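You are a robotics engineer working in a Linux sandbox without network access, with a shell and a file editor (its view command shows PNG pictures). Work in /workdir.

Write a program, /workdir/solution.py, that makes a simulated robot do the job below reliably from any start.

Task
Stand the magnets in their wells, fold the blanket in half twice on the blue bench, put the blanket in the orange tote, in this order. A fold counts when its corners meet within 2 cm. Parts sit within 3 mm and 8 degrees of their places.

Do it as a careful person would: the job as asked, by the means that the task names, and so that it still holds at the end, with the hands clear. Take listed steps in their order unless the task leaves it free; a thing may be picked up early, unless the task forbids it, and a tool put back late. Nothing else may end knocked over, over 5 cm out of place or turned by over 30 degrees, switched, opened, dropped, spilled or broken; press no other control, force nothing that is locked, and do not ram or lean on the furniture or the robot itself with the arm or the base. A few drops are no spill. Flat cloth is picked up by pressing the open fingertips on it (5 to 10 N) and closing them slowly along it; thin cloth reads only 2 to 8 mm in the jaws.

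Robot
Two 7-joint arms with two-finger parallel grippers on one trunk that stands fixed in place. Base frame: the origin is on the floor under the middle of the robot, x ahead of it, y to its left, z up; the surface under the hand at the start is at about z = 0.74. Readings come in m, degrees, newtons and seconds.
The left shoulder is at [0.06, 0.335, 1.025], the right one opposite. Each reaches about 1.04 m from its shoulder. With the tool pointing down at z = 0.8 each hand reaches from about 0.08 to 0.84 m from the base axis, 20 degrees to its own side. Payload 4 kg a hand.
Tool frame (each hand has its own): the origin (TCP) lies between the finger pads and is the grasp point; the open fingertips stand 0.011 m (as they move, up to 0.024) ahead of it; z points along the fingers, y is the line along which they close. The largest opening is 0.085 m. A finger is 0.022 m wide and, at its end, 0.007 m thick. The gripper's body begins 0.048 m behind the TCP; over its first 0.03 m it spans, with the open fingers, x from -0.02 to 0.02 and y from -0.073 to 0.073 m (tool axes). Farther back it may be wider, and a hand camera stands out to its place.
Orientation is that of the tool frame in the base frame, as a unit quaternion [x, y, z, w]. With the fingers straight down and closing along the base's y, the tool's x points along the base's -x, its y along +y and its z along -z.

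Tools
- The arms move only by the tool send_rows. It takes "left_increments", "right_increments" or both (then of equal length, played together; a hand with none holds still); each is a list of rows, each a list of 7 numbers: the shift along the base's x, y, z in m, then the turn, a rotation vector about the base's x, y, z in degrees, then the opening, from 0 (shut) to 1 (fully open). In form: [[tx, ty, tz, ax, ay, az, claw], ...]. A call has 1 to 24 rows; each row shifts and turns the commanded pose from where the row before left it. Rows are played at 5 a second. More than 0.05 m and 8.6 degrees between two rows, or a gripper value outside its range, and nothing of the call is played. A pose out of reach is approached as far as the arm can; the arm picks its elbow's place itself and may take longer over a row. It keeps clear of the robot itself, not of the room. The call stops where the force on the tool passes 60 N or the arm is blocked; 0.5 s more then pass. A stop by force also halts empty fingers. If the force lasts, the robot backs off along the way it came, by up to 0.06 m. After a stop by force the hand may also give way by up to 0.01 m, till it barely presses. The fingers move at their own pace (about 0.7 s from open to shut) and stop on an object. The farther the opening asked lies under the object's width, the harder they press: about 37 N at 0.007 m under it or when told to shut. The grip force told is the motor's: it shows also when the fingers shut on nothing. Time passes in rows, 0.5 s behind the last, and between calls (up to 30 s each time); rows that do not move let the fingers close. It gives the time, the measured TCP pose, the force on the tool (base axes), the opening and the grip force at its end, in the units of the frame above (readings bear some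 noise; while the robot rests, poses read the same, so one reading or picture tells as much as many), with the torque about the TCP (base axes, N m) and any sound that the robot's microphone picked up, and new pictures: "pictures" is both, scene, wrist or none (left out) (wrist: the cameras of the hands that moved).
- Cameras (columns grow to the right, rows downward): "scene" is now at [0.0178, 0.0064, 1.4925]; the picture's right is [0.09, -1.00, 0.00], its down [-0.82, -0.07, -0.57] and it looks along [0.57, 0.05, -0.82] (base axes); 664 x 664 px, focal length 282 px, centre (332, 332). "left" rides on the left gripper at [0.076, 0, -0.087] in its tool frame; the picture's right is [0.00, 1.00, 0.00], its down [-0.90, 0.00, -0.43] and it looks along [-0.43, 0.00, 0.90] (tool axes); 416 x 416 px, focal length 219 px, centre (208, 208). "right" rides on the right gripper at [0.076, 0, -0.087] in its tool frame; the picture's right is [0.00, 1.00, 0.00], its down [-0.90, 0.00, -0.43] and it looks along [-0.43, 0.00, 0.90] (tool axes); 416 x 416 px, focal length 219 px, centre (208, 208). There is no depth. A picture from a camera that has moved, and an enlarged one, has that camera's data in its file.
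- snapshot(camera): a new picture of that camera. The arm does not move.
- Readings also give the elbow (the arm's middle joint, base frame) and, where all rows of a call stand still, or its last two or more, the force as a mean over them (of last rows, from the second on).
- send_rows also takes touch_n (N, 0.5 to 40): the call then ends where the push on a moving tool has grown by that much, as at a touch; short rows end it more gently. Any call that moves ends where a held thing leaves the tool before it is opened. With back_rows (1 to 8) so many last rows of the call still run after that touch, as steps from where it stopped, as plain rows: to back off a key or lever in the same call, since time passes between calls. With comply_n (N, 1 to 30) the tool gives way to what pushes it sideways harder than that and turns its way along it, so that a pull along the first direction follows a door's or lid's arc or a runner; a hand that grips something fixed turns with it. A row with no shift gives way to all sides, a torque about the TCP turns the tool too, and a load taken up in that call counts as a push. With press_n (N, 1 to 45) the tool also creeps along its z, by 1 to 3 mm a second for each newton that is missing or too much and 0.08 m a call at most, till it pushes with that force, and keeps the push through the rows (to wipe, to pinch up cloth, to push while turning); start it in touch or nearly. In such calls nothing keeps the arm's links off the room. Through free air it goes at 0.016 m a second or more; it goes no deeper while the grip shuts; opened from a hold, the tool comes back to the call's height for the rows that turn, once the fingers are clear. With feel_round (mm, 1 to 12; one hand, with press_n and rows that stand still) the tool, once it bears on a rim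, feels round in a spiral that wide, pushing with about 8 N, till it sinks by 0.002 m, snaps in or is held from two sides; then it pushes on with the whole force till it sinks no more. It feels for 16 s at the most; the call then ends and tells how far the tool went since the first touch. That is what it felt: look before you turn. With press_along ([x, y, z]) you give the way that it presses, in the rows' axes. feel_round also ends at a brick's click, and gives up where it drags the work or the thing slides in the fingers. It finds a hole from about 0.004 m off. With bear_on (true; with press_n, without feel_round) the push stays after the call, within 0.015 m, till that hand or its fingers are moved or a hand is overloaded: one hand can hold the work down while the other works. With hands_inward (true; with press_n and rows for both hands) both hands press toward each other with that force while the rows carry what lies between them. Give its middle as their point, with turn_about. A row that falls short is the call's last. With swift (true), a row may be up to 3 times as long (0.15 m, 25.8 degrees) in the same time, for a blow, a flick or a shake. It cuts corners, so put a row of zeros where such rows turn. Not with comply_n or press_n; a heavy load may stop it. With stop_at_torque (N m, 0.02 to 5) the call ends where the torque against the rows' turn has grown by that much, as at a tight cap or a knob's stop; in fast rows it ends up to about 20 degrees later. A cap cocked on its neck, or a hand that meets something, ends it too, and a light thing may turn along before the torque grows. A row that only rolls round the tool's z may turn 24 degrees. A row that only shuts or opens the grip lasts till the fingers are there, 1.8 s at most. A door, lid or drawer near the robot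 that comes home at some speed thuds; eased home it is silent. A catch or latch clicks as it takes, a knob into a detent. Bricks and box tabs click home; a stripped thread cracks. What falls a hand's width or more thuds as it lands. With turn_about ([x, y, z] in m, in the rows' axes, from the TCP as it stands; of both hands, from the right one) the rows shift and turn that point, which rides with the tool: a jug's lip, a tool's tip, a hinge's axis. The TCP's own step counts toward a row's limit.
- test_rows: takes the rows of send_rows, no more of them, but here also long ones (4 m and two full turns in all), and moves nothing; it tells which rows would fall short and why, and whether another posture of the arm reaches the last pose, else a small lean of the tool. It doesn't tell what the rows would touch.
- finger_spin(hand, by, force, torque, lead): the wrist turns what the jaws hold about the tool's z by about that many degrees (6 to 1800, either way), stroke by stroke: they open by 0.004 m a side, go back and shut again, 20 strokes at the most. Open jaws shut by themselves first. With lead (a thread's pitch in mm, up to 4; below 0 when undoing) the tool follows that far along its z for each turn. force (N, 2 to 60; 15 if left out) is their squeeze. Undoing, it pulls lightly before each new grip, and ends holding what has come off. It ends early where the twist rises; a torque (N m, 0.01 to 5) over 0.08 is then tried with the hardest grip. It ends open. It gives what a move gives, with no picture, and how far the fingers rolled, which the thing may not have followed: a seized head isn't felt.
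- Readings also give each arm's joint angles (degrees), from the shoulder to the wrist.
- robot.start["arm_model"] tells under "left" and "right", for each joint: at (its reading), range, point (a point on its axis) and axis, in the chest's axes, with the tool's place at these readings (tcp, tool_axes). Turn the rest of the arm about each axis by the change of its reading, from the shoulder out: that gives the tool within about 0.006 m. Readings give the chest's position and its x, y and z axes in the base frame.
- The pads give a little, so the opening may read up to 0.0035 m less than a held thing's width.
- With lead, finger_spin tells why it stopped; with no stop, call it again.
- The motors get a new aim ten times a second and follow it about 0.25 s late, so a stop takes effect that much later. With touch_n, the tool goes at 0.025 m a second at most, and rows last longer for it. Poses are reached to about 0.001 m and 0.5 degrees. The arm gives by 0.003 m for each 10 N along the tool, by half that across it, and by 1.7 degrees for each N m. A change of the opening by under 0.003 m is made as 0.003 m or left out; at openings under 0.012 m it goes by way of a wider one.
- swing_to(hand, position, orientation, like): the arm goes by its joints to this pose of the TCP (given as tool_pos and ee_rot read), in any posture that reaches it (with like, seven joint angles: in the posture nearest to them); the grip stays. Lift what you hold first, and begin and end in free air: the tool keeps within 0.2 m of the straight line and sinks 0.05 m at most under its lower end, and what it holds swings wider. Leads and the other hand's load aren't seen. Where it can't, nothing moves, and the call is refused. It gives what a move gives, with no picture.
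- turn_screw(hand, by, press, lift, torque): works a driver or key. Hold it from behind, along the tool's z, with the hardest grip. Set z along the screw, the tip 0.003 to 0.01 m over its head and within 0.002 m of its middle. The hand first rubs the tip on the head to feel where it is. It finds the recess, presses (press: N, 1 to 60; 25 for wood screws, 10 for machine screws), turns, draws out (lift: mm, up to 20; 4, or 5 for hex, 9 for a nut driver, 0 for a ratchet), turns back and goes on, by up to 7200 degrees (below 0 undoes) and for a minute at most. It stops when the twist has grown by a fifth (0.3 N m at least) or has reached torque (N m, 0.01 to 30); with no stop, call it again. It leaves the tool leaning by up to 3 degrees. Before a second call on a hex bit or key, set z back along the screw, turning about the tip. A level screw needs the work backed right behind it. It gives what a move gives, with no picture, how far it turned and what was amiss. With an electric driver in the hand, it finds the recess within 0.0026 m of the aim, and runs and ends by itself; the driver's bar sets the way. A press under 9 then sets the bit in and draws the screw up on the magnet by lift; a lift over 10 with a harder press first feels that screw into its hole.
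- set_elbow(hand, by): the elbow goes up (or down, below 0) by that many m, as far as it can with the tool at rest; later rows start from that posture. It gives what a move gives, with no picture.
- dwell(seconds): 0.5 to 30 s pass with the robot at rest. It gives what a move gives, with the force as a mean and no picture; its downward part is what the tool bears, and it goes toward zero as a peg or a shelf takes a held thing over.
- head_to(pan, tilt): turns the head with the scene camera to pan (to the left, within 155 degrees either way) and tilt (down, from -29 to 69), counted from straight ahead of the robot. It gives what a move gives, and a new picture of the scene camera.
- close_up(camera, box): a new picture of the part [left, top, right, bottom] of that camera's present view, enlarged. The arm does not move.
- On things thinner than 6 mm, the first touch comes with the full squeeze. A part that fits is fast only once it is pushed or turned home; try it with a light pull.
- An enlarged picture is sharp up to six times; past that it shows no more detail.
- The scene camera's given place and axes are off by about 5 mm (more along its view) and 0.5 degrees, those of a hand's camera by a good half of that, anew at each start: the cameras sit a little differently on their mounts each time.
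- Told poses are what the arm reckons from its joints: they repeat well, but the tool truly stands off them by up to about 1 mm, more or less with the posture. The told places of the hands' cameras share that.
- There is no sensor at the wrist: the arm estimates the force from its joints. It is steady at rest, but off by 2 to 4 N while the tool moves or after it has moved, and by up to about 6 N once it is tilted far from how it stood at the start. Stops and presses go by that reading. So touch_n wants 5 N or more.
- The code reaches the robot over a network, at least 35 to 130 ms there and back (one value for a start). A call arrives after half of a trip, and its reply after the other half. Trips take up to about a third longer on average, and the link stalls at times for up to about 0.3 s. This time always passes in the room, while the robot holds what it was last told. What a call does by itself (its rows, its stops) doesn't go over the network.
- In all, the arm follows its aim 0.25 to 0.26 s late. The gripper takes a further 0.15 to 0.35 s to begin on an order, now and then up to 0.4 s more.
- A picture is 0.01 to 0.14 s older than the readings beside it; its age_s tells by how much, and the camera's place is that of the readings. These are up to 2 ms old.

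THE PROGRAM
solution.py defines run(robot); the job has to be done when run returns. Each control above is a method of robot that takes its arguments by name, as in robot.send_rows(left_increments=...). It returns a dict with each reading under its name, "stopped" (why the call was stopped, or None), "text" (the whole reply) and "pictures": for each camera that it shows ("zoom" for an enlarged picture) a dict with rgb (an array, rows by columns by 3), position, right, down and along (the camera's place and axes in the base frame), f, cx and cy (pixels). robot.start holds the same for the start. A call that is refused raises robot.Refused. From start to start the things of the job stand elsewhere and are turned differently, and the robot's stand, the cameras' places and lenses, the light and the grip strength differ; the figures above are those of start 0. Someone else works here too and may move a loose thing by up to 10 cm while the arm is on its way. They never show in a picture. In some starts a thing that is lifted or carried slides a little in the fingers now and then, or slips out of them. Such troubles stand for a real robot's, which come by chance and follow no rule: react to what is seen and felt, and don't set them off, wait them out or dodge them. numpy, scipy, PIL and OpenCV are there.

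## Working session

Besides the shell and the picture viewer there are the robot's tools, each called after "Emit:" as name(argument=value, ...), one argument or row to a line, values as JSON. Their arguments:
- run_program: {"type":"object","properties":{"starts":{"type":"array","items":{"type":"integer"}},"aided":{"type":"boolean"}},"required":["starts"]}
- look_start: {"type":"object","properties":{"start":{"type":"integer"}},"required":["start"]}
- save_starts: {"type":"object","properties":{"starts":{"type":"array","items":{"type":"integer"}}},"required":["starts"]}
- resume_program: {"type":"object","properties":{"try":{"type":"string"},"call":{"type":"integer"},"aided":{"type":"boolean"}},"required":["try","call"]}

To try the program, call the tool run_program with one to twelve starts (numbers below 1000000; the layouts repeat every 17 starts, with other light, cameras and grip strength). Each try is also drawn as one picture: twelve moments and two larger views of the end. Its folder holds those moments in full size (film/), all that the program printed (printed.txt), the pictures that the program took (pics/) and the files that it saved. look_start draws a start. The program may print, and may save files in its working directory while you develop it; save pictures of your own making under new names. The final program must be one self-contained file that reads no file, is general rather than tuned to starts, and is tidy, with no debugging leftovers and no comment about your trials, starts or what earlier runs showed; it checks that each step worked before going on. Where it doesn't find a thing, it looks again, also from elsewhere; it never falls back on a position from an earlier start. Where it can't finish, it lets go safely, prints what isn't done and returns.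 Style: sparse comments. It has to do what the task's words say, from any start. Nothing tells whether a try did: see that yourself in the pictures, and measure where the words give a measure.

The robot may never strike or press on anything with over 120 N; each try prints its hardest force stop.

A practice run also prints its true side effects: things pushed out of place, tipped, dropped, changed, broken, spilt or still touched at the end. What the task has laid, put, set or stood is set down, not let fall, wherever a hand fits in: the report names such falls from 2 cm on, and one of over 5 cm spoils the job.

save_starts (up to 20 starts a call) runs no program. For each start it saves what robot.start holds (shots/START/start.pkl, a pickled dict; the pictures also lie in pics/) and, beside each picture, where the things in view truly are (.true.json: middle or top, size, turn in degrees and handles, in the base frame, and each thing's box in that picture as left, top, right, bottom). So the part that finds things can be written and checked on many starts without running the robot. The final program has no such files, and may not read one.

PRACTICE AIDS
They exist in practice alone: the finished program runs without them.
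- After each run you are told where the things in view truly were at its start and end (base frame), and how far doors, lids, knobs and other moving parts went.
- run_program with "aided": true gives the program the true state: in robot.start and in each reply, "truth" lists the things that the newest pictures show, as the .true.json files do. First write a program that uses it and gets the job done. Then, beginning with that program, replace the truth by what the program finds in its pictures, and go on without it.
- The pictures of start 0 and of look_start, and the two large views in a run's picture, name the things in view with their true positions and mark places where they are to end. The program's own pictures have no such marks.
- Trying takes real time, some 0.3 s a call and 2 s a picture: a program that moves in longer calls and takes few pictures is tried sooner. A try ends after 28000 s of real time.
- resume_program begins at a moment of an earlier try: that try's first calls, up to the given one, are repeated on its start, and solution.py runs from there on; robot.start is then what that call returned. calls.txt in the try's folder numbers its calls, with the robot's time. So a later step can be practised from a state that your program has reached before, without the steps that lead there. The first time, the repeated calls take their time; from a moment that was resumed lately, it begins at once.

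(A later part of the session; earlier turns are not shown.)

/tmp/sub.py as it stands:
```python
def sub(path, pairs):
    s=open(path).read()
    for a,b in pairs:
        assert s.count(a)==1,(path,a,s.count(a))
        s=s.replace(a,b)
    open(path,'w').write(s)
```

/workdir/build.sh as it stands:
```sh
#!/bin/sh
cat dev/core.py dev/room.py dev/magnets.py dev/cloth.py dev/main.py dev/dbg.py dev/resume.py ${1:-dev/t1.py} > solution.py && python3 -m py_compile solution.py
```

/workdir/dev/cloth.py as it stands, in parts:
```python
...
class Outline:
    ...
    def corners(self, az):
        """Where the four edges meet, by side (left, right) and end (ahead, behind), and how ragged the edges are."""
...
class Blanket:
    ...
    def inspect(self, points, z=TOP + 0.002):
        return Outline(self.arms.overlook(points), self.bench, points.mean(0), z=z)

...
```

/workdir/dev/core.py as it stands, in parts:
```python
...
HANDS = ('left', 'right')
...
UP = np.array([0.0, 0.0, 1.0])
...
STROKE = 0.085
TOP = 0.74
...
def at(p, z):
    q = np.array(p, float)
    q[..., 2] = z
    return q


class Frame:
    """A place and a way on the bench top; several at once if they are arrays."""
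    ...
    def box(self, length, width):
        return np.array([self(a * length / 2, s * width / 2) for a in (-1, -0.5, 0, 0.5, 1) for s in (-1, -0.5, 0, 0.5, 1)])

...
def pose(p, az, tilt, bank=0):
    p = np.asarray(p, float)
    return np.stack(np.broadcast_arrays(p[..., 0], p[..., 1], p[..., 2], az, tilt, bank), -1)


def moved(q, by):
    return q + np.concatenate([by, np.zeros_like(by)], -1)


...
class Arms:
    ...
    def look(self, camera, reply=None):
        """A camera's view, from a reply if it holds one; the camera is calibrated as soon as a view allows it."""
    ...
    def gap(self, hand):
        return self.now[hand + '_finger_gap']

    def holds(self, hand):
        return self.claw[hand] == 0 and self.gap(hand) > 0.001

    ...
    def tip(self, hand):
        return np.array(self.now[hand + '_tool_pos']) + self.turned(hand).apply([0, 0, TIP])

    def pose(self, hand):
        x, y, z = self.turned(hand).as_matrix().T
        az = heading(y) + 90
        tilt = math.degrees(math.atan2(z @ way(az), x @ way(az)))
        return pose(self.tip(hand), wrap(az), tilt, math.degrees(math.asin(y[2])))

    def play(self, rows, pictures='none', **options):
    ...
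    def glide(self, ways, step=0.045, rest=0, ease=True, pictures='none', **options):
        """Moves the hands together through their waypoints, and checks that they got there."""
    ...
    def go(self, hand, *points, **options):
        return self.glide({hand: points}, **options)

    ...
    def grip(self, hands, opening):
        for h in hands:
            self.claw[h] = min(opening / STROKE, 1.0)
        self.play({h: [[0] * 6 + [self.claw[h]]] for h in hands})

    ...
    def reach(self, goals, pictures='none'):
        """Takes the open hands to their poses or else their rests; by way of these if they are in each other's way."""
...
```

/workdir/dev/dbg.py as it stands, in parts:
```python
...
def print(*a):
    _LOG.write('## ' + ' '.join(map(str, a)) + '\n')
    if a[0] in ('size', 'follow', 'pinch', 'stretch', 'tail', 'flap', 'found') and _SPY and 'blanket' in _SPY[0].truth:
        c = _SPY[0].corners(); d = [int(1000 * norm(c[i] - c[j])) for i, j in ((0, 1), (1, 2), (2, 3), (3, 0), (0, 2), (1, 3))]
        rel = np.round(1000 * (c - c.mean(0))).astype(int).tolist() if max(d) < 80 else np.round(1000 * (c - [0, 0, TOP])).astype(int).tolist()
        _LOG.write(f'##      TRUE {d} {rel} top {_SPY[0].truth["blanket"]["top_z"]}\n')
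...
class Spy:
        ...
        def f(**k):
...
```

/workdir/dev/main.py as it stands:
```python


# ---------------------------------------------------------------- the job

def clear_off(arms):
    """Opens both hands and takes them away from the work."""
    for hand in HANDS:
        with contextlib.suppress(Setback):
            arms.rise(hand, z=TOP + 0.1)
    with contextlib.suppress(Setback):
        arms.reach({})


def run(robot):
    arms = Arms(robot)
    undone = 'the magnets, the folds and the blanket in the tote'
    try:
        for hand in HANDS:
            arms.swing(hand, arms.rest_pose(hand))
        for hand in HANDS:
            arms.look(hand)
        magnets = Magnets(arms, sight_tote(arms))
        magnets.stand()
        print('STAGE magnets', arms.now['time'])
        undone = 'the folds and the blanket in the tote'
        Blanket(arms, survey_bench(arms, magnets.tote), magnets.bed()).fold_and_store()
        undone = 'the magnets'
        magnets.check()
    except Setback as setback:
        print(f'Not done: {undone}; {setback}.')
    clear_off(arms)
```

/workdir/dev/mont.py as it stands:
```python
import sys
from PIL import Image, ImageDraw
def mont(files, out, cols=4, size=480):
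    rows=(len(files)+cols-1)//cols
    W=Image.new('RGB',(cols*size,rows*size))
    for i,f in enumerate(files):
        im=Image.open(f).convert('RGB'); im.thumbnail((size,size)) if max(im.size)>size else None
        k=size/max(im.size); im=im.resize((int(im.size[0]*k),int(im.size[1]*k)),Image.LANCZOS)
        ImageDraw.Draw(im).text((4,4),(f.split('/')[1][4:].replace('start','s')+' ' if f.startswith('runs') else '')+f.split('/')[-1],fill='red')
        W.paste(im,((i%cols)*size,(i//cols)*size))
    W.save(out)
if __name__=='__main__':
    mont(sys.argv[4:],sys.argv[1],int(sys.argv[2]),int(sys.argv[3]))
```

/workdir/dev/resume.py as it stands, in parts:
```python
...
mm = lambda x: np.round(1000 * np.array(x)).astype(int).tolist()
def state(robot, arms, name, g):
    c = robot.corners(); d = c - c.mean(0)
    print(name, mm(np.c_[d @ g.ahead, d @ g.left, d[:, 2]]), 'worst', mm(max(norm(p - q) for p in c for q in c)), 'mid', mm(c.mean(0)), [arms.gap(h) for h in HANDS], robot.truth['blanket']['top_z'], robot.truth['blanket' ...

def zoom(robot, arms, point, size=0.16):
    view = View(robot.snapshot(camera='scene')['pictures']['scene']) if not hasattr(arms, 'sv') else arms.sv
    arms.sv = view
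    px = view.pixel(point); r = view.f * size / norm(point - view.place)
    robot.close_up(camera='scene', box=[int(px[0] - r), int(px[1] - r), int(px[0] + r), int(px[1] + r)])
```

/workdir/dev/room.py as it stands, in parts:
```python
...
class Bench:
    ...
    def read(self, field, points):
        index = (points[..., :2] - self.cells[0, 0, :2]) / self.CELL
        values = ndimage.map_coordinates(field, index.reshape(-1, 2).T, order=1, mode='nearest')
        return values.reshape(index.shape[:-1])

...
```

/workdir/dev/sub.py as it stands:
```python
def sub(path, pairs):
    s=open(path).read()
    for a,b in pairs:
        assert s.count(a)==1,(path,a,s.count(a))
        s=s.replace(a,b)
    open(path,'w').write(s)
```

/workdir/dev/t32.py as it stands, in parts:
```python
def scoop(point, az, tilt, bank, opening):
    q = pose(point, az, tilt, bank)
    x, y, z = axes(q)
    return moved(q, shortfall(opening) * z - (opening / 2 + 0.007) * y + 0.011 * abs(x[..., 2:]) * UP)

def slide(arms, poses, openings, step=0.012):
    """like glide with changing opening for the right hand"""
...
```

```bash
cd /workdir; cut -c1-330 runs/070_start53/log.txt | grep -v '^     > \(  \|pict\|7.6\)' | grep -v 'snapshot\|close_up' | tail -60; ls runs/070_start53/pics | grep png | tr '\n' ' '
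```

```text
## rough [(476.4, 'left', 7.5), (1.4, 'right', 0.0)]
[1] send_rows reach t=187.7 real=7 scene+left | l [0.4344 0.6655 1.0593] F[0.4, -1.2, -1.2] gap 0.0849 g0.0 q[-32   8  12  97  -4  51   4]
     c [[0.445, 0.477, 0.741], [0.434, 0.12, 0.741], [0.433, 0.114, 0.741], [0.441, 0.468, 0.741]] open 0.51 top 0.754
[2] send_rows reach t=192.5 real=12  | l [0.5549 0.4391 0.7901] F[0.6, -2.8, 0.1] gap 0.0849 g0.3 q[-21  43 -14  91  13  48  92]
[3] send_rows  t=194.0 real=16  | l [0.5555 0.4396 0.7318] F[-0.2, -0.5, -0.3] gap 0.0849 g0.1 q[-20  48 -12  94  15  40  90]
[4] send_rows  t=196.8 real=32  | l [0.5573 0.5349 0.7285] F[1.3, -3.9, 5.9] gap 0.086 g1.8 q[-30  51 -14  87  16  43 100]
     c [[0.448, 0.571, 0.741], [0.435, 0.214, 0.741], [0.434, 0.208, 0.741], [0.443, 0.562, 0.741]] open 0.51 top 0.754
[5] send_rows rise t=198.8 real=38  | l [0.5558 0.536  0.877 ] F[1.0, -0.5, -1.6] gap 0.0849 g0.1 q[-33  39 -18  80  13  62 103]
     c [[0.447, 0.57, 0.741], [0.435, 0.214, 0.741], [0.434, 0.208, 0.741], [0.442, 0.562, 0.741]] open 0.51 top 0.754
[6] send_rows reach t=203.5 real=46 scene+left | l [0.4352 0.6654 1.0596] F[0.9, -1.1, -0.4] gap 0.0849 g0.0 q[-36   8   7  97  -2  50   2]
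[7] send_rows reach<view_at<overlook<inspect<measure t=206.2 real=50 left | l [0.5152 0.3843 1.0649] F[2.7, -1.6, -0.9] gap 0.0849 g0.1 q[-13  15  -8  81   2  78  -1]
## shift left None [0.9927 1.     0.9765]
## size [-5.3585 -4.6669] [-0.4118  3.4012] [1.5912 0.8357 0.7705 0.6403] [0.6748 0.558  0.4428 0.5646 0.6658 0.2036 0.433  0.2063]
##      TRUE [356, 6, 354, 9, 362, 348] [[447, 570, 1], [435, 214, 1], [434, 208, 1], [442, 562, 1]] top 0.754
[8] send_rows reach t=209.9 real=54  | l [0.6501 0.2154 0.8096] F[1.3, -1.1, -1.6] gap 0.0849 g0.0 q[ 15  50   9  68  -8  62 -95]
[9] send_rows gather t=211.4 real=57  | l [0.65   0.2164 0.741 ] F[1.4, -2.8, 1.1] gap 0.0559 g0.1 q[ 14  56   7  71  -8  54 -95]
[10] send_rows gather t=212.8 real=65  | l [0.6505 0.2162 0.7375] F[1.4, -2.5, 8.0] gap 0.0564 g1.9 q[ 14  56   7  71  -8  54 -95]
[11] send_rows gather t=214.8 real=76  | l [0.6264 0.2157 0.7423] F[2.9, -0.5, 6.6] gap 0.012 g1.7 q[ 15  53   7  78  -8  50 -95]
     c [[0.451, 0.566, 0.741], [0.437, 0.211, 0.741], [0.436, 0.204, 0.741], [0.445, 0.557, 0.741]] open 0.49 top 0.759
## pinch [(0.012, 6.6)]
##      TRUE [355, 7, 353, 10, 362, 346] [[451, 566, 1], [437, 211, 1], [436, 204, 1], [445, 557, 1]] top 0.759
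[12] send_rows lift t=217.3 real=85  | l [0.6241 0.2158 0.7636] F[1.6, -0.1, -2.2] gap 0.0032 g4.1 q[ 15  51   8  77  -8  53 -95]
     c [[0.453, 0.569, 0.741], [0.426, 0.215, 0.741], [0.425, 0.209, 0.741], [0.447, 0.56, 0.741]] open 0.49 top 0.78
## lifted [(0.0032, 4.1)]
## lift True
[13] send_rows  t=219.5 real=94  | l [0.5939 0.2469 0.8377] F[1.7, -2.1, -0.7] gap 0.0032 g4.4 q[ 14  41   9  83  -7  57 -93]
     c [[0.453, 0.569, 0.741], [0.432, 0.213, 0.741], [0.431, 0.206, 0.741], [0.447, 0.56, 0.741]] open 0.44 top 0.854
## c [[453, 569, 741], [432, 213, 741], [431, 206, 741], [447, 560, 741]]
[14] send_rows  t=223.5 real=108  | r [0.57   0.2157 0.7948] F[2.1, 0.7, 3.1] gap 0.0504 g0.1 q[  9  66 -45  86 -21   3  -3]
     > 7.81 times; it has an f, cx and cy of its own
## Traceback (most recent call last):
  File "solution.py", line 1797, in run
    arms.go(B, start, scoop(e(entry, 0.038, 0.001), e.az, 10, bank, wide), step=0.012)
    ~~~~~~~^^^^^^^^^^^^^^^^^^^^^^^^^^^^^^^^^^^^^^^^^^^^^^^^^^^^^^^^^^^^^^^^^^^^^^^^^^^
  File "solution.py", line 438, in go
    return self.glide({hand: points}, **options)
           ~~~~~~~~~~^^^^^^^^^^^^^^^^^^^^^^^^^^^
  File "solution.py", line 423, in glide
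    raise Setback('the arms would meet')
<run_path>.Setback: the arms would meet

086_left.png 086_right.png 087_left.png 087_scene.png 093_left.png 093_scene.png 094_left.png 103_scene.png 104_zoom.png 105_right.png 106_left.png 
```

```bash
cd /workdir && P=runs/070_start53/pics; python3 dev/mont.py v/a.png 3 520 $P/104_zoom.png $P/105_right.png $P/106_left.png; grep -n '' runs/070_start53/calls.txt | sed -n 60,82p
```

```text
60:60 177.1 s send_rows
61:61 179.6 s send_rows
62:62 183.4 s send_rows
63:63 187.7 s send_rows
64:64 192.5 s send_rows
65:65 194.0 s send_rows
66:66 196.8 s send_rows
67:67 198.8 s send_rows
68:68 203.5 s send_rows
69:69 206.2 s send_rows
70:70 209.9 s send_rows
71:71 211.4 s send_rows
72:72 212.8 s send_rows
73:73 214.8 s send_rows
74:74 217.3 s send_rows
75:75 219.5 s send_rows
76:76 223.5 s send_rows
77:77 223.6 s snapshot
78:78 223.6 s close_up
79:79 223.7 s snapshot
80:80 223.8 s snapshot
```

View /workdir/v/a.png

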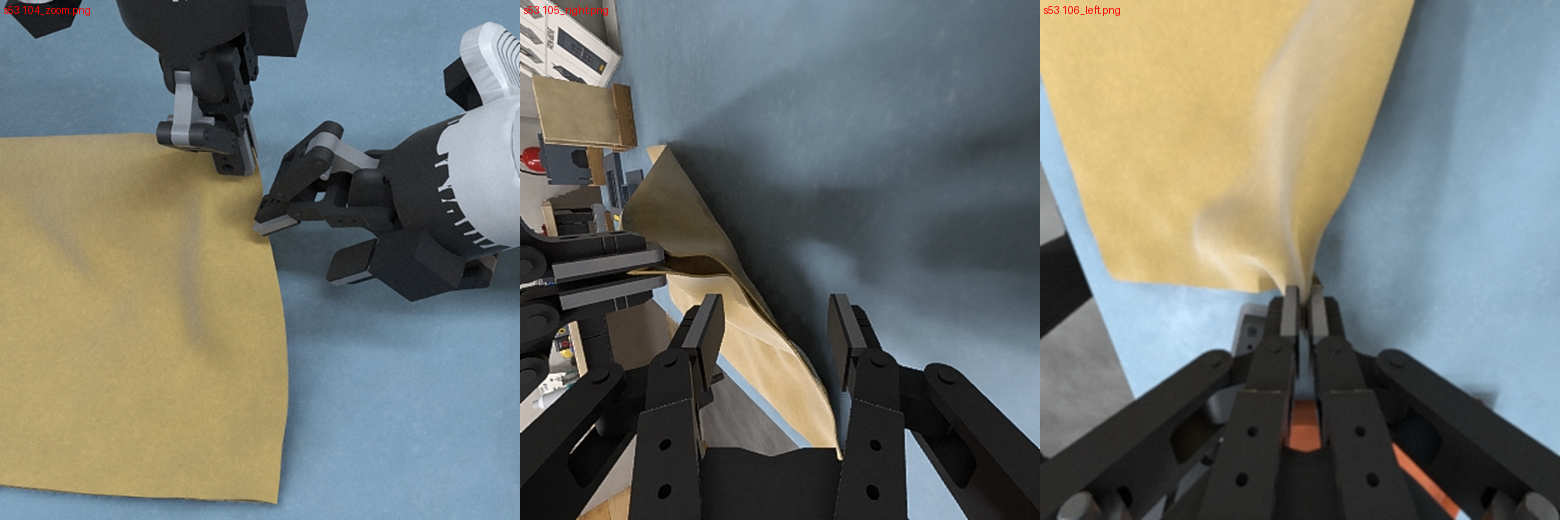

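```bash
cd /workdir && python3 - <<'EOF'
s=open('dev/t32.py').read()
head=s[:s.index("        entry = ")]
s=head+'''        arms.room = lambda track: np.ones(99)
        entry, tilt, wide = -0.108, 15, 0.04
        start = scoop(e(entry, -0.004, 0.001), e.az, tilt, bank, wide)
        arms.claw[B] = wide / STROKE
        arms.go(B, moved(start, 0.1 * UP - 0.03 * e.left), moved(start, 0.02 * UP - 0.01 * e.left), start)
        arms.go(B, scoop(e(entry, 0.042, 0.001), e.az, tilt, bank, wide), step=0.012)
        zoom(robot, arms, e(-0.1, 0.03, 0.03)); arms.look(B)
        slide(arms, {A: [up(40)], B: [scoop(e(entry - 0.055, 0.032, 0.008), e.az, tilt, bank, 0.022)]}, {B: 0.022})
        zoom(robot, arms, e(-0.1, 0.03, 0.03)); arms.look(B)
        last = lambda w: scoop(e(0.026 - L, 0.024, 0.006), e.az, 5, bank, w)
        slide(arms, {A: [up(15)], B: [last(0.016)]}, {B: 0.016})
        zoom(robot, arms, e(-0.1, 0.03, 0.03)); arms.look(B)
        print('c', mm(robot.corners()))
        arms.grip([B], 0); arms.look(B)
        print('held', arms.gap(A), arms.gap(B), mm(robot.corners()), mm(arms.tip(B)), mm(arms.tip(A)))
        if not arms.holds(B): return
        a_off, b_off = (0.012, -0.042), (0.022, 0.026 - L)
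        def both(f, left, up, lean, extra=0.0):
            return {A: pose(f(a_off[1] + extra, left, up), f.az + 90, lean[0]), B: pose(f(b_off[1], left, up), f.az, 10, lean[1])}
        def through(*stations, **k):
            return arms.glide({h: [s[h] for s in stations] for h in HANDS}, **k)
        shift = -0.25
        g = Frame(e(0, shift), e.az)
        through(both(e, -0.01, 0.06, (10, -45)), both(g, 0.2, 0.1, (10, -45)), both(g, 0.075, 0.12, (10, -45)), step=0.025)
        zoom(robot, arms, g(-0.1, 0.2, 0.03), 0.25); arms.look(B); arms.look(A)
        print('dragged', arms.gap(A), arms.gap(B), mm(robot.corners()), mm(arms.tip(B)), mm(arms.tip(A)))
        through(both(g, 0.1775, 0.145, (10, -20)), both(g, 0.24, 0.11, (5, -10)), step=0.025)
        zoom(robot, arms, g(-0.1, 0.2, 0.03), 0.25); arms.look(B); arms.look(A)
        c = robot.corners(); print('mid', mm(c))
        target = at((c[0] + c[3]) / 2, TOP)
        t = Frame(target + L * e.ahead, e.az)
        through(both(t, -0.04, 0.04, (-25, 0)), both(t, -0.024, 0.009, (-35, 0)), step=0.02)
        zoom(robot, arms, g(-0.1, 0.27, 0.0)); arms.look(B); arms.look(A)
        state(robot, arms, 'RES held', t)
        arms.claw[A], arms.claw[B] = 0.04 / STROKE, 0.022 / STROKE
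        arms.play({h: [[0] * 6 + [arms.claw[h]]] for h in HANDS})
        zoom(robot, arms, g(-0.1, 0.27, 0.0)); arms.look(B); arms.look(A)
        steps = (0.002 * UP + 0.012 * t.left, 0.006 * UP + 0.04 * t.left, 0.08 * UP + 0.04 * t.left)
        arms.glide({h: [moved(arms.pose(h), d) for d in steps] for h in HANDS}, step=0.02)
        arms.reach({}, 'both')
        zoom(robot, arms, g(-0.1, 0.27, 0.0))
        state(robot, arms, 'RES fold2', t)
        b.inspect(Frame(g(-0.12, 0.27), 0.0).box(0.3, 0.25))
    except Exception:
        print(_tb.format_exc())
'''
open('dev/t32.py','w').write(s)
EOF
./build.sh dev/t32.py
```

```text
(no output)
```

Emit:
resume_program(
  try="068_start53",
  call=62,
  aided=true,
)

```text
start 53: the program ran to its end; ended at 253 s after 46 calls; force stops 0; side effects: none; picture: runs/071_start53/film.png
truly, at the start (base frame, m): magnet middle [0.494, -0.23, 0.757], turned -92.0 degrees; magnet middle [0.55, -0.253, 0.757], turned 2.0 degrees; magnet middle [0.622, -0.236, 0.757], turned -80.0 degrees; magnet middle [0.886, -0.148, 0.757], turned -121.0 degrees; magnet middle [0.778, -0.253, 0.757], turned -119.0 degrees; blanket middle [0.64, 0.321, 0.765], its own corners [[0.501, 0.353, 0.741], [0.606, 0.287, 0.741], [0.72, 0.382, 0.741], [0.679, 0.27, 0.756]], 19% lying open; blue bench top [0.725, 0.434, 0.74], turned 90.0 degrees; orange tote top [0.648, -0.065, 0.744], turned -90.0 degrees; small wire spool middle [0.55, -0.428, 0.769], turned -90.0 degrees; tote middle [0.62, -0.065, 0.756], turned -90.0 degrees; spool washer middle [0.66, -0.385, 0.745], turned -90.0 degrees; brake disc middle [0.66, -0.46, 0.745], turned -90.0 degrees
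truly, at the end (base frame, m): magnet middle [0.494, -0.23, 0.757], turned -92.0 degrees; magnet middle [0.55, -0.253, 0.757], turned 2.0 degrees; magnet middle [0.622, -0.236, 0.757], turned -80.0 degrees; magnet middle [0.886, -0.148, 0.757], turned -121.0 degrees; magnet middle [0.778, -0.253, 0.757], turned -119.0 degrees; blanket middle [0.538, 0.249, 0.746], its own corners [[0.429, 0.328, 0.741], [0.426, 0.262, 0.755], [0.435, 0.255, 0.753], [0.424, 0.319, 0.741]], 24% lying open; blue bench top [0.725, 0.434, 0.74], turned 90.0 degrees; orange tote top [0.648, -0.065, 0.744], turned -90.0 degrees; small wire spool middle [0.55, -0.428, 0.769], turned -90.0 degrees; spool washer middle [0.66, -0.385, 0.745], turned -90.0 degrees; brake disc middle [0.66, -0.46, 0.745], turned -90.0 degrees; tote middle [0.62, -0.065, 0.756], turned -90.0 degrees; brake spring middle [0.71, -0.525, 0.75], turned -90.0 degrees
```

```bash
cd /workdir; cut -c1-300 runs/071_start53/log.txt | grep -v '^     > \(  \|pict\|[0-9.]* times\)' | grep -v 'snapshot\|close_up' | tail -n +24; ls runs/071_start53/pics | grep png | tr '\n' ' '
```

```text
## lifted [(0.0039, 7.0)]
## lift True
[13] send_rows  t=219.4 real=103  | l [0.5935 0.2474 0.8388] F[0.7, -2.4, 0.2] gap 0.0039 g6.9 q[ 14  41   9  82  -7  57 -93]
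     c [[0.451, 0.566, 0.741], [0.442, 0.209, 0.741], [0.44, 0.202, 0.741], [0.445, 0.558, 0.741]] open 0.43 top 0.858
## c [[451, 566, 741], [442, 209, 741], [440, 202, 741], [445, 558, 741]]
[14] send_rows  t=223.3 real=128  | r [0.5566 0.22   0.7626] F[0.9, -0.1, 2.6] gap 0.0405 g0.0 q[ 10  71 -48  92 -17 -12  -4]
     c [[0.451, 0.566, 0.741], [0.451, 0.21, 0.741], [0.453, 0.202, 0.741], [0.445, 0.558, 0.741]] open 0.42 top 0.858
[15] send_rows  t=225.3 real=139  | r [0.5595 0.2648 0.7625] F[0.7, -0.9, -0.2] gap 0.0405 g0.1 q[ 17  70 -43  85 -21  -9  -6]
     c [[0.451, 0.566, 0.741], [0.462, 0.212, 0.741], [0.491, 0.215, 0.747], [0.445, 0.558, 0.741]] open 0.41 top 0.858
     c [[0.451, 0.566, 0.741], [0.462, 0.212, 0.741], [0.491, 0.215, 0.746], [0.445, 0.558, 0.741]] open 0.41 top 0.858
## room 1.0
[19] send_rows slide t=227.1 real=156  | l [0.6021 0.2366 0.8227] F[-0.4, -0.4, -2.4] gap 0.0044 g8.6 q[ 14  43   9  81  -8  57 -94] | r [0.5029 0.2487 0.765 ] F[4.7, 0.9, 3.2] gap 0.0221 g0.6 q[ 15  70 -48  97 -19 -20  -7]
     c [[0.452, 0.567, 0.741], [0.43, 0.213, 0.742], [0.443, 0.211, 0.758], [0.447, 0.558, 0.741]] open 0.44 top 0.842
     c [[0.452, 0.567, 0.741], [0.43, 0.213, 0.742], [0.444, 0.212, 0.76], [0.447, 0.558, 0.741]] open 0.44 top 0.842
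     c [[0.452, 0.567, 0.741], [0.432, 0.213, 0.744], [0.444, 0.214, 0.764], [0.447, 0.558, 0.741]] open 0.44 top 0.843
## room 1.0
[22] send_rows slide t=229.4 real=174  | l [0.621  0.2192 0.778 ] F[0.5, -2.2, -1.1] gap 0.0039 g7.0 q[ 16  49   9  77  -8  54 -94] | r [0.4583 0.2394 0.757 ] F[4.6, 3.2, 1.8] gap 0.0152 g0.0 q[ 12  70 -49  97 -17  -8  -6]
     c [[0.452, 0.564, 0.741], [0.437, 0.217, 0.767], [0.445, 0.213, 0.77], [0.446, 0.556, 0.741]] open 0.47 top 0.798
## c [[452, 564, 741], [437, 217, 767], [445, 213, 770], [446, 556, 741]]
[25] send_rows grip t=230.7 real=182  | r [0.4584 0.2394 0.7572] F[4.5, 3.3, 1.9] gap 0.0028 g29.5 q[ 12  70 -49  97 -17  -8  -6]
     c [[0.452, 0.564, 0.741], [0.437, 0.221, 0.772], [0.445, 0.218, 0.776], [0.446, 0.556, 0.741]] open 0.46 top 0.798
## held 0.0039 0.0028 [[452, 564, 741], [437, 221, 772], [445, 218, 776], [446, 556, 741]] [458, 239, 757] [621, 219, 778]
[27] send_rows through t=233.9 real=205  | l [0.6218 0.0292 0.8602] F[0.4, -2.2, -2.1] gap 0.0039 g6.4 q[  38   58   16   44   -5   84 -118] | r [0.4589 0.0295 0.8599] F[0.7, 0.7, 0.0] gap 0.0028 g30.0 q[-16  48 -56 121 -16  -2  -6]
     c [[0.428, 0.306, 0.741], [0.436, 0.014, 0.875], [0.443, 0.011, 0.879], [0.424, 0.297, 0.741]] open 0.4 top 0.881
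## dragged 0.0039 0.0028 [[428, 306, 741], [436, 14, 875], [443, 11, 879], [424, 297, 741]] [459, 30, 860] [622, 29, 860]
[31] send_rows through t=236.9 real=229  | l [0.6232 0.195  0.85  ] F[-0.5, -1.2, -2.1] gap 0.0039 g7.5 q[  22   46   13   69   -4   66 -102] | r [0.46   0.1962 0.8491] F[1.3, -0.4, 1.5] gap 0.0028 g29.8 q[ 55  46   2  72   0  49 -55]
     c [[0.428, 0.303, 0.741], [0.437, 0.192, 0.871], [0.444, 0.192, 0.875], [0.424, 0.294, 0.741]] open 0.25 top 0.875
## mid [[428, 303, 741], [437, 192, 871], [444, 192, 875], [424, 294, 741]]
[35] send_rows through t=239.8 real=248  | l [0.6162 0.272  0.7528] F[-0.1, -2.7, 7.5] gap 0.0039 g7.3 q[-20  58 -11  79 -30  56 -57] | r [0.4517 0.2745 0.753 ] F[1.9, -0.7, 4.9] gap 0.0028 g29.7 q[ 63  68   7  40   3  66 -62]
     c [[0.43, 0.31, 0.741], [0.429, 0.274, 0.775], [0.436, 0.275, 0.779], [0.426, 0.301, 0.746]] open 0.24 top 0.779
## RES held [[0, 20, -19], [-1, -16, 15], [6, -15, 19], [-4, 11, -14]] worst 52 mid [430, 290, 760] [0.0039, 0.0028] 0.779 0.24
[39] send_rows  t=242.3 real=263  | l [0.6158 0.2717 0.7532] F[0.7, -2.6, -1.2] gap 0.04 g0.1 q[-20  58 -11  79 -30  56 -56] | r [0.4517 0.2746 0.7539] F[0.7, -0.7, -0.2] gap 0.0216 g0.0 q[ 63  68   7  40   3  67 -62]
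     c [[0.429, 0.31, 0.741], [0.44, 0.27, 0.787], [0.445, 0.269, 0.788], [0.425, 0.3, 0.741]] open 0.24 top 0.788
[43] send_rows  t=245.2 real=274  | l [0.6161 0.3138 0.829 ] F[0.4, -2.3, -1.5] gap 0.04 g0.1 q[-23  52 -10  74 -28  68 -59] | r [0.4507 0.3132 0.8288] F[1.3, 0.4, -1.5] gap 0.0216 g0.0 q[ 63  79   9   2   0  95 -62]
     c [[0.429, 0.328, 0.741], [0.426, 0.262, 0.755], [0.435, 0.255, 0.753], [0.424, 0.319, 0.741]] open 0.24 top 0.782
[44] send_rows reach t=249.5 real=279 scene+right+left | l [0.4346 0.6649 1.0602] F[3.2, -1.8, -2.2] gap 0.0849 g0.0 q[-41   8   1  97   0  50   1] | r [ 0.5575 -0.2759  1.0611] F[1.4, 1.4, -1.0] gap 0.0851 g0.1 q[19  8 15 97 -3 51  4]
## RES fold2 [[0, 37, -7], [-2, -29, 7], [7, -36, 5], [-5, 28, -7]] worst 74 mid [428, 291, 748] [0.0849, 0.0851] 0.782 0.24
[46] send_rows reach<view_at<overlook<inspect t=252.8 real=282 left | l [0.5063 0.2333 0.9947] F[0.6, 0.4, 1.0] gap 0.0849 g0.1 q[ -8  15 -26  97   9  58  -8]
## shift left None [0.9922 1.     0.9762]
086_left.png 086_right.png 087_left.png 087_scene.png 093_left.png 093_scene.png 094_left.png 104_scene.png 105_zoom.png 106_right.png 108_zoom.png 109_right.png 111_zoom.png 112_right.png 114_right.png 116_zoom.png 117_right.png 118_left.png 120_zoom.png 121_right.png 122_left.png 125_zoom.png 126_right.png 127_left.png 129_zoom.png 130_right.png 131_left.png 133_left.png 133_right.png 133_scene.png 134_zoom.png 135_left.png 
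```

```bash
cd /workdir && P=runs/071_start53/pics; python3 dev/mont.py v/a.png 4 400 $P/105_zoom.png $P/108_zoom.png $P/111_zoom.png $P/116_zoom.png $P/106_right.png $P/109_right.png $P/112_right.png $P/114_right.png; python3 dev/mont.py v/b.png 4 400 $P/120_zoom.png $P/125_zoom.png $P/129_zoom.png $P/134_zoom.png $P/121_right.png $P/122_left.png $P/126_right.png $P/127_left.png $P/130_right.png $P/131_left.png $P/135_left.png $P/118_left.png
```

```text
(no output)
```

View /workdir/v/a.png

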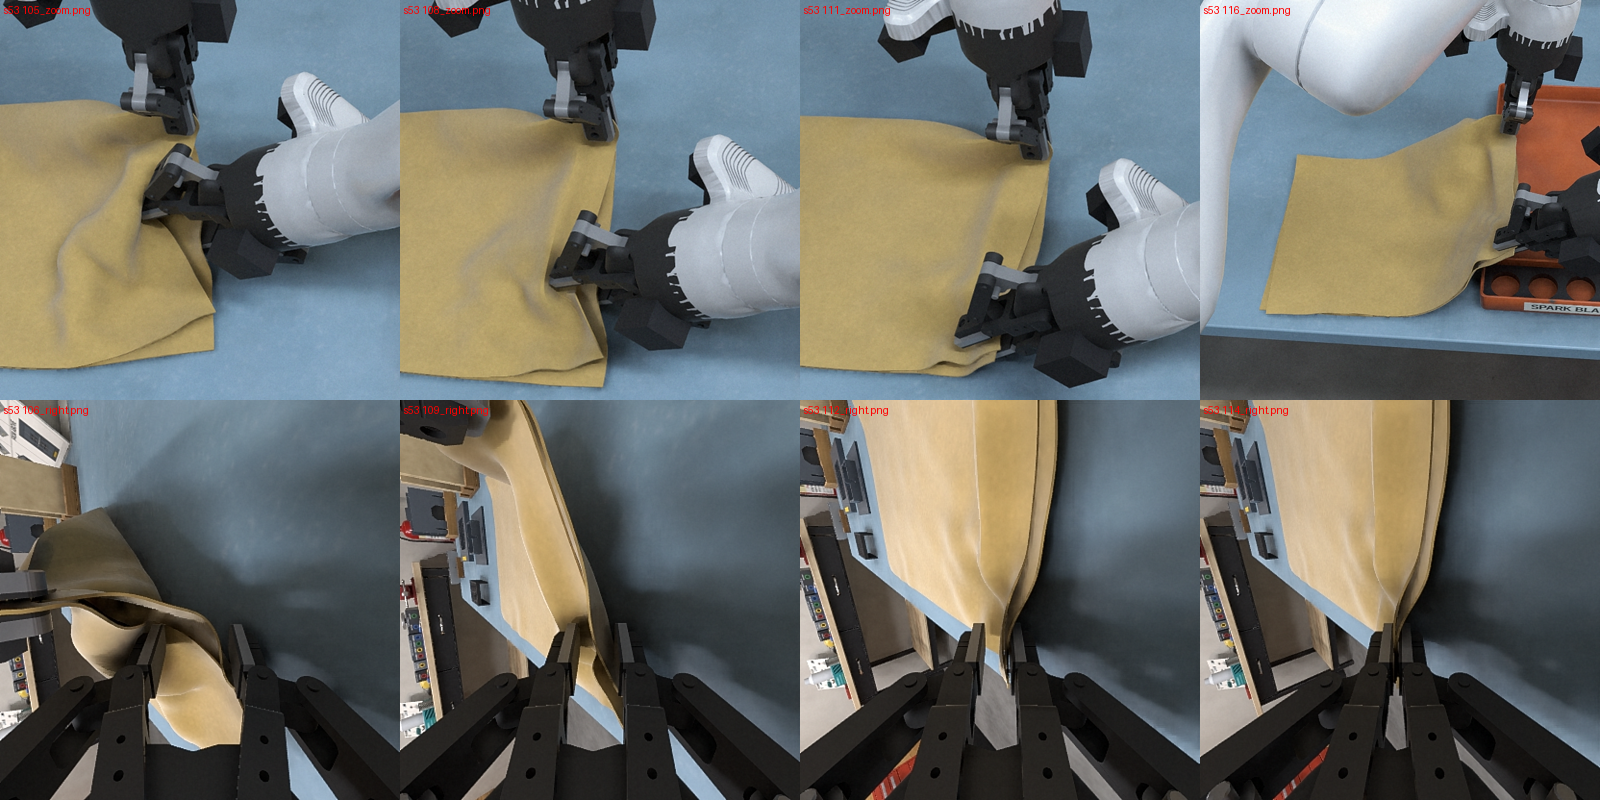

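View /workdir/v/b.png

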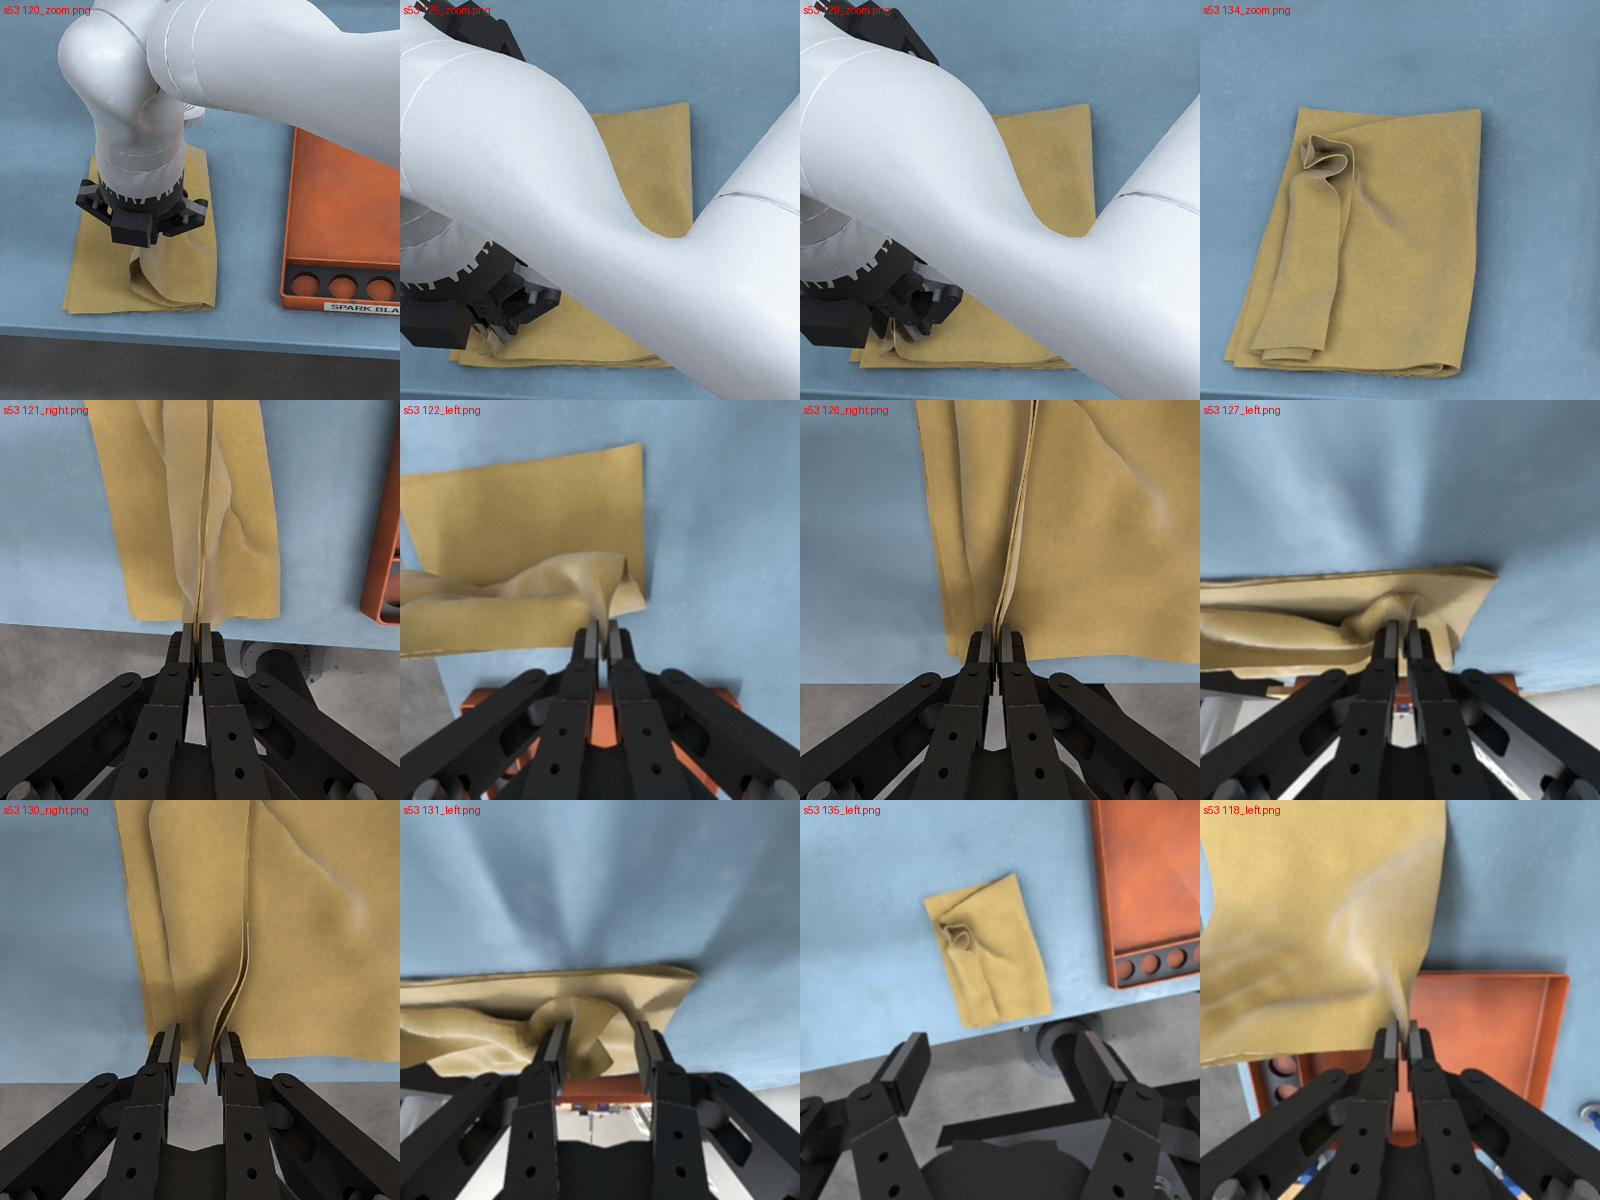

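```bash
cd /workdir && python3 - <<'EOF'
exec(open('dev/sub.py').read())
sub('dev/t32.py', [
("entry, tilt, wide = -0.108, 15, 0.04", "entry, tilt, wide = -0.112, 18, 0.058"),
("scoop(e(entry, 0.042, 0.001), e.az, tilt, bank, wide), step", "scoop(e(entry, 0.036, 0.001), e.az, tilt, bank, wide), step"),
("scoop(e(entry - 0.055, 0.032, 0.008), e.az, tilt, bank, 0.022)]}, {B: 0.022})", "scoop(e(entry - 0.055, 0.028, 0.008), e.az, tilt, bank, 0.03)]}, {B: 0.03})"),
("scoop(e(0.026 - L, 0.024, 0.006), e.az, 5, bank, w)", "scoop(e(0.024 - L, 0.018, 0.006), e.az, 5, bank, w)"),
("def both(f, left, up, lean, extra=0.0):", "def both(f, left, up, lean, yaw=90):"),
("pose(f(a_off[1] + extra, left, up), f.az + 90, lean[0])", "pose(f(a_off[1], left, up), f.az + yaw, lean[0])"),
("through(both(g, 0.1775, 0.145, (10, -20)), both(g, 0.24, 0.11, (5, -10)), step=0.025)", "through(both(g, 0.1775, 0.145, (10, -25), 0), both(g, 0.22, 0.115, (5, -15), -45), step=0.025)"),
("through(both(t, -0.04, 0.04, (-25, 0)), both(t, -0.024, 0.009, (-35, 0)), step=0.02)", "through(both(t, -0.05, 0.05, (0, -5), -80), both(t, -0.024, 0.016, (0, 0), -90) | {A: pose(t(-0.042, -0.012, 0.016), t.az - 90, 0)}, step=0.02)"),
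("""        steps = (0.002 * UP + 0.012 * t.left, 0.006 * UP + 0.04 * t.left, 0.08 * UP + 0.04 * t.left)
        arms.glide({h: [moved(arms.pose(h), d) for d in steps] for h in HANDS}, step=0.02)
""", """        steps = lambda d: (0.004 * UP + 0.015 * d, 0.012 * UP + 0.045 * d, 0.08 * UP + 0.045 * d)
        arms.glide({h: [moved(arms.pose(h), s) for s in steps(d)] for h, d in ((A, t.ahead), (B, t.left))}, step=0.02)
"""),
("arms.claw[A], arms.claw[B] = 0.04 / STROKE", "arms.claw[A], arms.claw[B] = 0.022 / STROKE"),
])
EOF
./build.sh dev/t32.py
```

```text
(no output)
```

Emit:
resume_program(
  try="068_start53",
  call=62,
  aided=true,
)

```text
start 53: the program ran to its end; ended at 247 s after 43 calls; force stops 0; side effects: spark blanket is still touched; picture: runs/072_start53/film.png
truly, at the start (base frame, m): magnet middle [0.494, -0.23, 0.757], turned -92.0 degrees; magnet middle [0.55, -0.253, 0.757], turned 2.0 degrees; magnet middle [0.622, -0.236, 0.757], turned -80.0 degrees; magnet middle [0.886, -0.148, 0.757], turned -121.0 degrees; magnet middle [0.778, -0.253, 0.757], turned -119.0 degrees; blanket middle [0.64, 0.321, 0.765], its own corners [[0.501, 0.353, 0.741], [0.606, 0.287, 0.741], [0.72, 0.382, 0.741], [0.679, 0.27, 0.756]], 19% lying open; blue bench top [0.725, 0.434, 0.74], turned 90.0 degrees; orange tote top [0.648, -0.065, 0.744], turned -90.0 degrees; small wire spool middle [0.55, -0.428, 0.769], turned -90.0 degrees; tote middle [0.62, -0.065, 0.756], turned -90.0 degrees; spool washer middle [0.66, -0.385, 0.745], turned -90.0 degrees; brake disc middle [0.66, -0.46, 0.745], turned -90.0 degrees
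truly, at the end (base frame, m): magnet middle [0.494, -0.23, 0.757], turned -92.0 degrees; magnet middle [0.55, -0.253, 0.757], turned 2.0 degrees; magnet middle [0.622, -0.236, 0.757], turned -80.0 degrees; magnet middle [0.886, -0.148, 0.757], turned -121.0 degrees; magnet middle [0.778, -0.253, 0.757], turned -119.0 degrees; blanket middle [0.609, 0.257, 0.746], its own corners [[0.496, 0.343, 0.741], [0.528, 0.357, 0.743], [0.549, 0.388, 0.747], [0.491, 0.334, 0.741]], 27% lying open; blue bench top [0.725, 0.434, 0.74], turned 90.0 degrees; orange tote top [0.648, -0.065, 0.744], turned -90.0 degrees; tote middle [0.62, -0.065, 0.756], turned -90.0 degrees; firebrick liner middle [0.74, 0.674, 0.803], turned -90.0 degrees; flue top middle [0.6, 0.697, 0.75], turned -90.0 degrees; liner comb middle [0.74, 0.7, 0.752], turned -90.0 degrees; firebrick liner middle [0.74, 0.726, 0.803], turned -90.0 degrees
```

```bash
cd /workdir; cut -c1-300 runs/072_start53/log.txt | grep -v '^     > \(  \|pict\|[0-9.]* times\)' | grep -v 'snapshot\|close_up' | tail -n +24 | grep -v '^     c'; P=runs/072_start53/pics;  python3 dev/mont.py v/a.png 4 400 $P/105_zoom.png $P/111_zoom.png $P/106_right.png $P/114_right.png $P/121_right.png $P/122_left.png $P/126_right.png $P/127_left.png $P/130_right.png $P/131_left.png $P/135_left.png $P/134_zoom.png
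```

```text
## lifted [(0.0037, 29.7)]
## lift True
[13] send_rows  t=220.2 real=65  | l [0.5932 0.2472 0.8387] F[1.9, -1.5, -4.1] gap 0.0037 g30.3 q[ 14  41   9  82  -6  57 -94]
## c [[453, 564, 741], [448, 207, 741], [447, 200, 741], [447, 556, 741]]
[14] send_rows  t=224.2 real=76  | r [0.5542 0.228  0.7681] F[0.4, 0.3, 2.8] gap 0.0584 g0.1 q[ 13  69 -45  94 -15 -17 -10]
[15] send_rows  t=226.1 real=81  | r [0.5561 0.2671 0.7675] F[0.3, 0.1, 1.4] gap 0.0584 g0.0 q[ 19  69 -42  88 -18 -14 -10]
## room 1.0
[19] send_rows slide t=228.1 real=96  | l [0.6037 0.2362 0.8235] F[0.7, -1.2, -0.9] gap 0.0037 g30.2 q[ 15  44   9  80  -7  57 -94] | r [0.4988 0.248  0.7668] F[1.3, 1.3, 2.0] gap 0.0304 g0.0 q[ 18  68 -46 100 -17 -25 -12]
## room 1.0
[22] send_rows slide t=229.9 real=109  | l [0.621  0.2189 0.7765] F[1.0, -2.8, 0.0] gap 0.0037 g29.8 q[ 15  50   8  78  -8  54 -95] | r [0.4573 0.2325 0.7583] F[2.3, 1.1, 1.8] gap 0.0163 g0.1 q[ 12  70 -49  99 -13  -9 -10]
## c [[453, 564, 741], [437, 215, 764], [438, 208, 769], [448, 555, 741]]
[25] send_rows grip t=231.2 real=117  | r [0.4575 0.2325 0.7583] F[2.2, 1.0, 2.0] gap 0.0023 g30.1 q[ 12  70 -49  99 -13  -9 -10]
## held 0.0037 0.0023 [[454, 564, 741], [438, 219, 769], [439, 213, 776], [448, 555, 741]] [457, 233, 758] [621, 219, 777]
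[27] send_rows through t=234.4 real=139  | l [0.6225 0.0298 0.8603] F[-0.9, -1.4, -1.9] gap 0.0037 g29.8 q[  37   58   15   42   -4   85 -118] | r [0.4583 0.0314 0.8593] F[0.5, 2.6, 1.2] gap 0.0023 g29.9 q[-16  48 -56 120 -12  -2 -10]
## dragged 0.0037 0.0023 [[459, 317, 741], [437, 20, 869], [438, 14, 877], [453, 308, 741]] [458, 31, 859] [623, 30, 860]
[31] send_rows through t=239.7 real=167  | l [0.6191 0.1742 0.8544] F[-6.5, -2.1, -0.9] gap 0.0037 g29.3 q[  1  45 -23  76  16  59  19] | r [0.4644 0.1755 0.858 ] F[9.6, 1.4, 0.5] gap 0.0023 g29.1 q[ 52  41   2  81  -3  39 -51]
## mid [[457, 310, 741], [443, 171, 872], [444, 170, 881], [452, 301, 741]]
[35] send_rows through t=242.8 real=182  | l [0.6387 0.2882 0.7557] F[-16.2, -6.4, 3.6] gap 0.0039 g29.4 q[-12  58 -32  73  30  58  66] | r [0.4891 0.28   0.7598] F[16.4, 1.9, -0.7] gap 0.0023 g29.8 q[ 61  73   9  29   1  73 -59]
## RES held [[-7, 20, -19], [8, -16, 15], [10, -15, 23], [-11, 10, -19]] worst 57 mid [460, 295, 760] [0.0039, 0.0023] 0.784 0.24
[39] send_rows  t=245.6 real=196  | l [0.6361 0.2873 0.7585] F[0.9, -1.1, -1.9] gap 0.0221 g0.0 q[-12  57 -32  74  30  59  66] | r [0.4935 0.2816 0.7643] F[0.3, 1.6, -1.4] gap 0.0216 g0.1 q[ 61  72   9  29   1  72 -59]
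[43] send_rows  t=247.3 real=203  | l [0.6786 0.2924 0.7641] F[0.1, -0.7, 0.3] gap 0.0221 g0.0 q[-10  60 -31  65  30  62  69] | r [0.4741 0.3067 0.7596] F[0.7, -1.2, -1.1] gap 0.0216 g0.2 q[ 60  83   8   4  -1  88 -60]
     > right hand out of reach, approached as far as the arm can: row 3 (row 3: joint 4 at its end (1 is at the shoulder); short by 0.005 m and 0.0 degrees)
## Traceback (most recent call last):
  File "solution.py", line 1830, in run
    arms.glide({h: [moved(arms.pose(h), s) for s in steps(d)] for h, d in ((A, t.ahead), (B, t.left))}, step=0.02)
    ~~~~~~~~~~^^^^^^^^^^^^^^^^^^^^^^^^^^^^^^^^^^^^^^^^^^^^^^^^^^^^^^^^^^^^^^^^^^^^^^^^^^^^^^^^^^^^^^^^^^^^^^^^^^^^
  File "solution.py", line 434, in glide
    raise Setback('a hand did not get to its place')
<run_path>.Setback: a hand did not get to its place
Traceback (most recent call last):
  File "/workdir/dev/mont.py", line 13, in <module>
    mont(sys.argv[4:],sys.argv[1],int(sys.argv[2]),int(sys.argv[3]))
    ~~~~^^^^^^^^^^^^^^^^^^^^^^^^^^^^^^^^^^^^^^^^^^^^^^^^^^^^^^^^^^^^
  File "/workdir/dev/mont.py", line 7, in mont
    im=Image.open(f).convert('RGB'); im.thumbnail((size,size)) if max(im.size)>size else None
       ~~~~~~~~~~^^^
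FileNotFoundError: [Errno 2] No such file or directory: 'runs/072_start53/pics/121_right.png'
```

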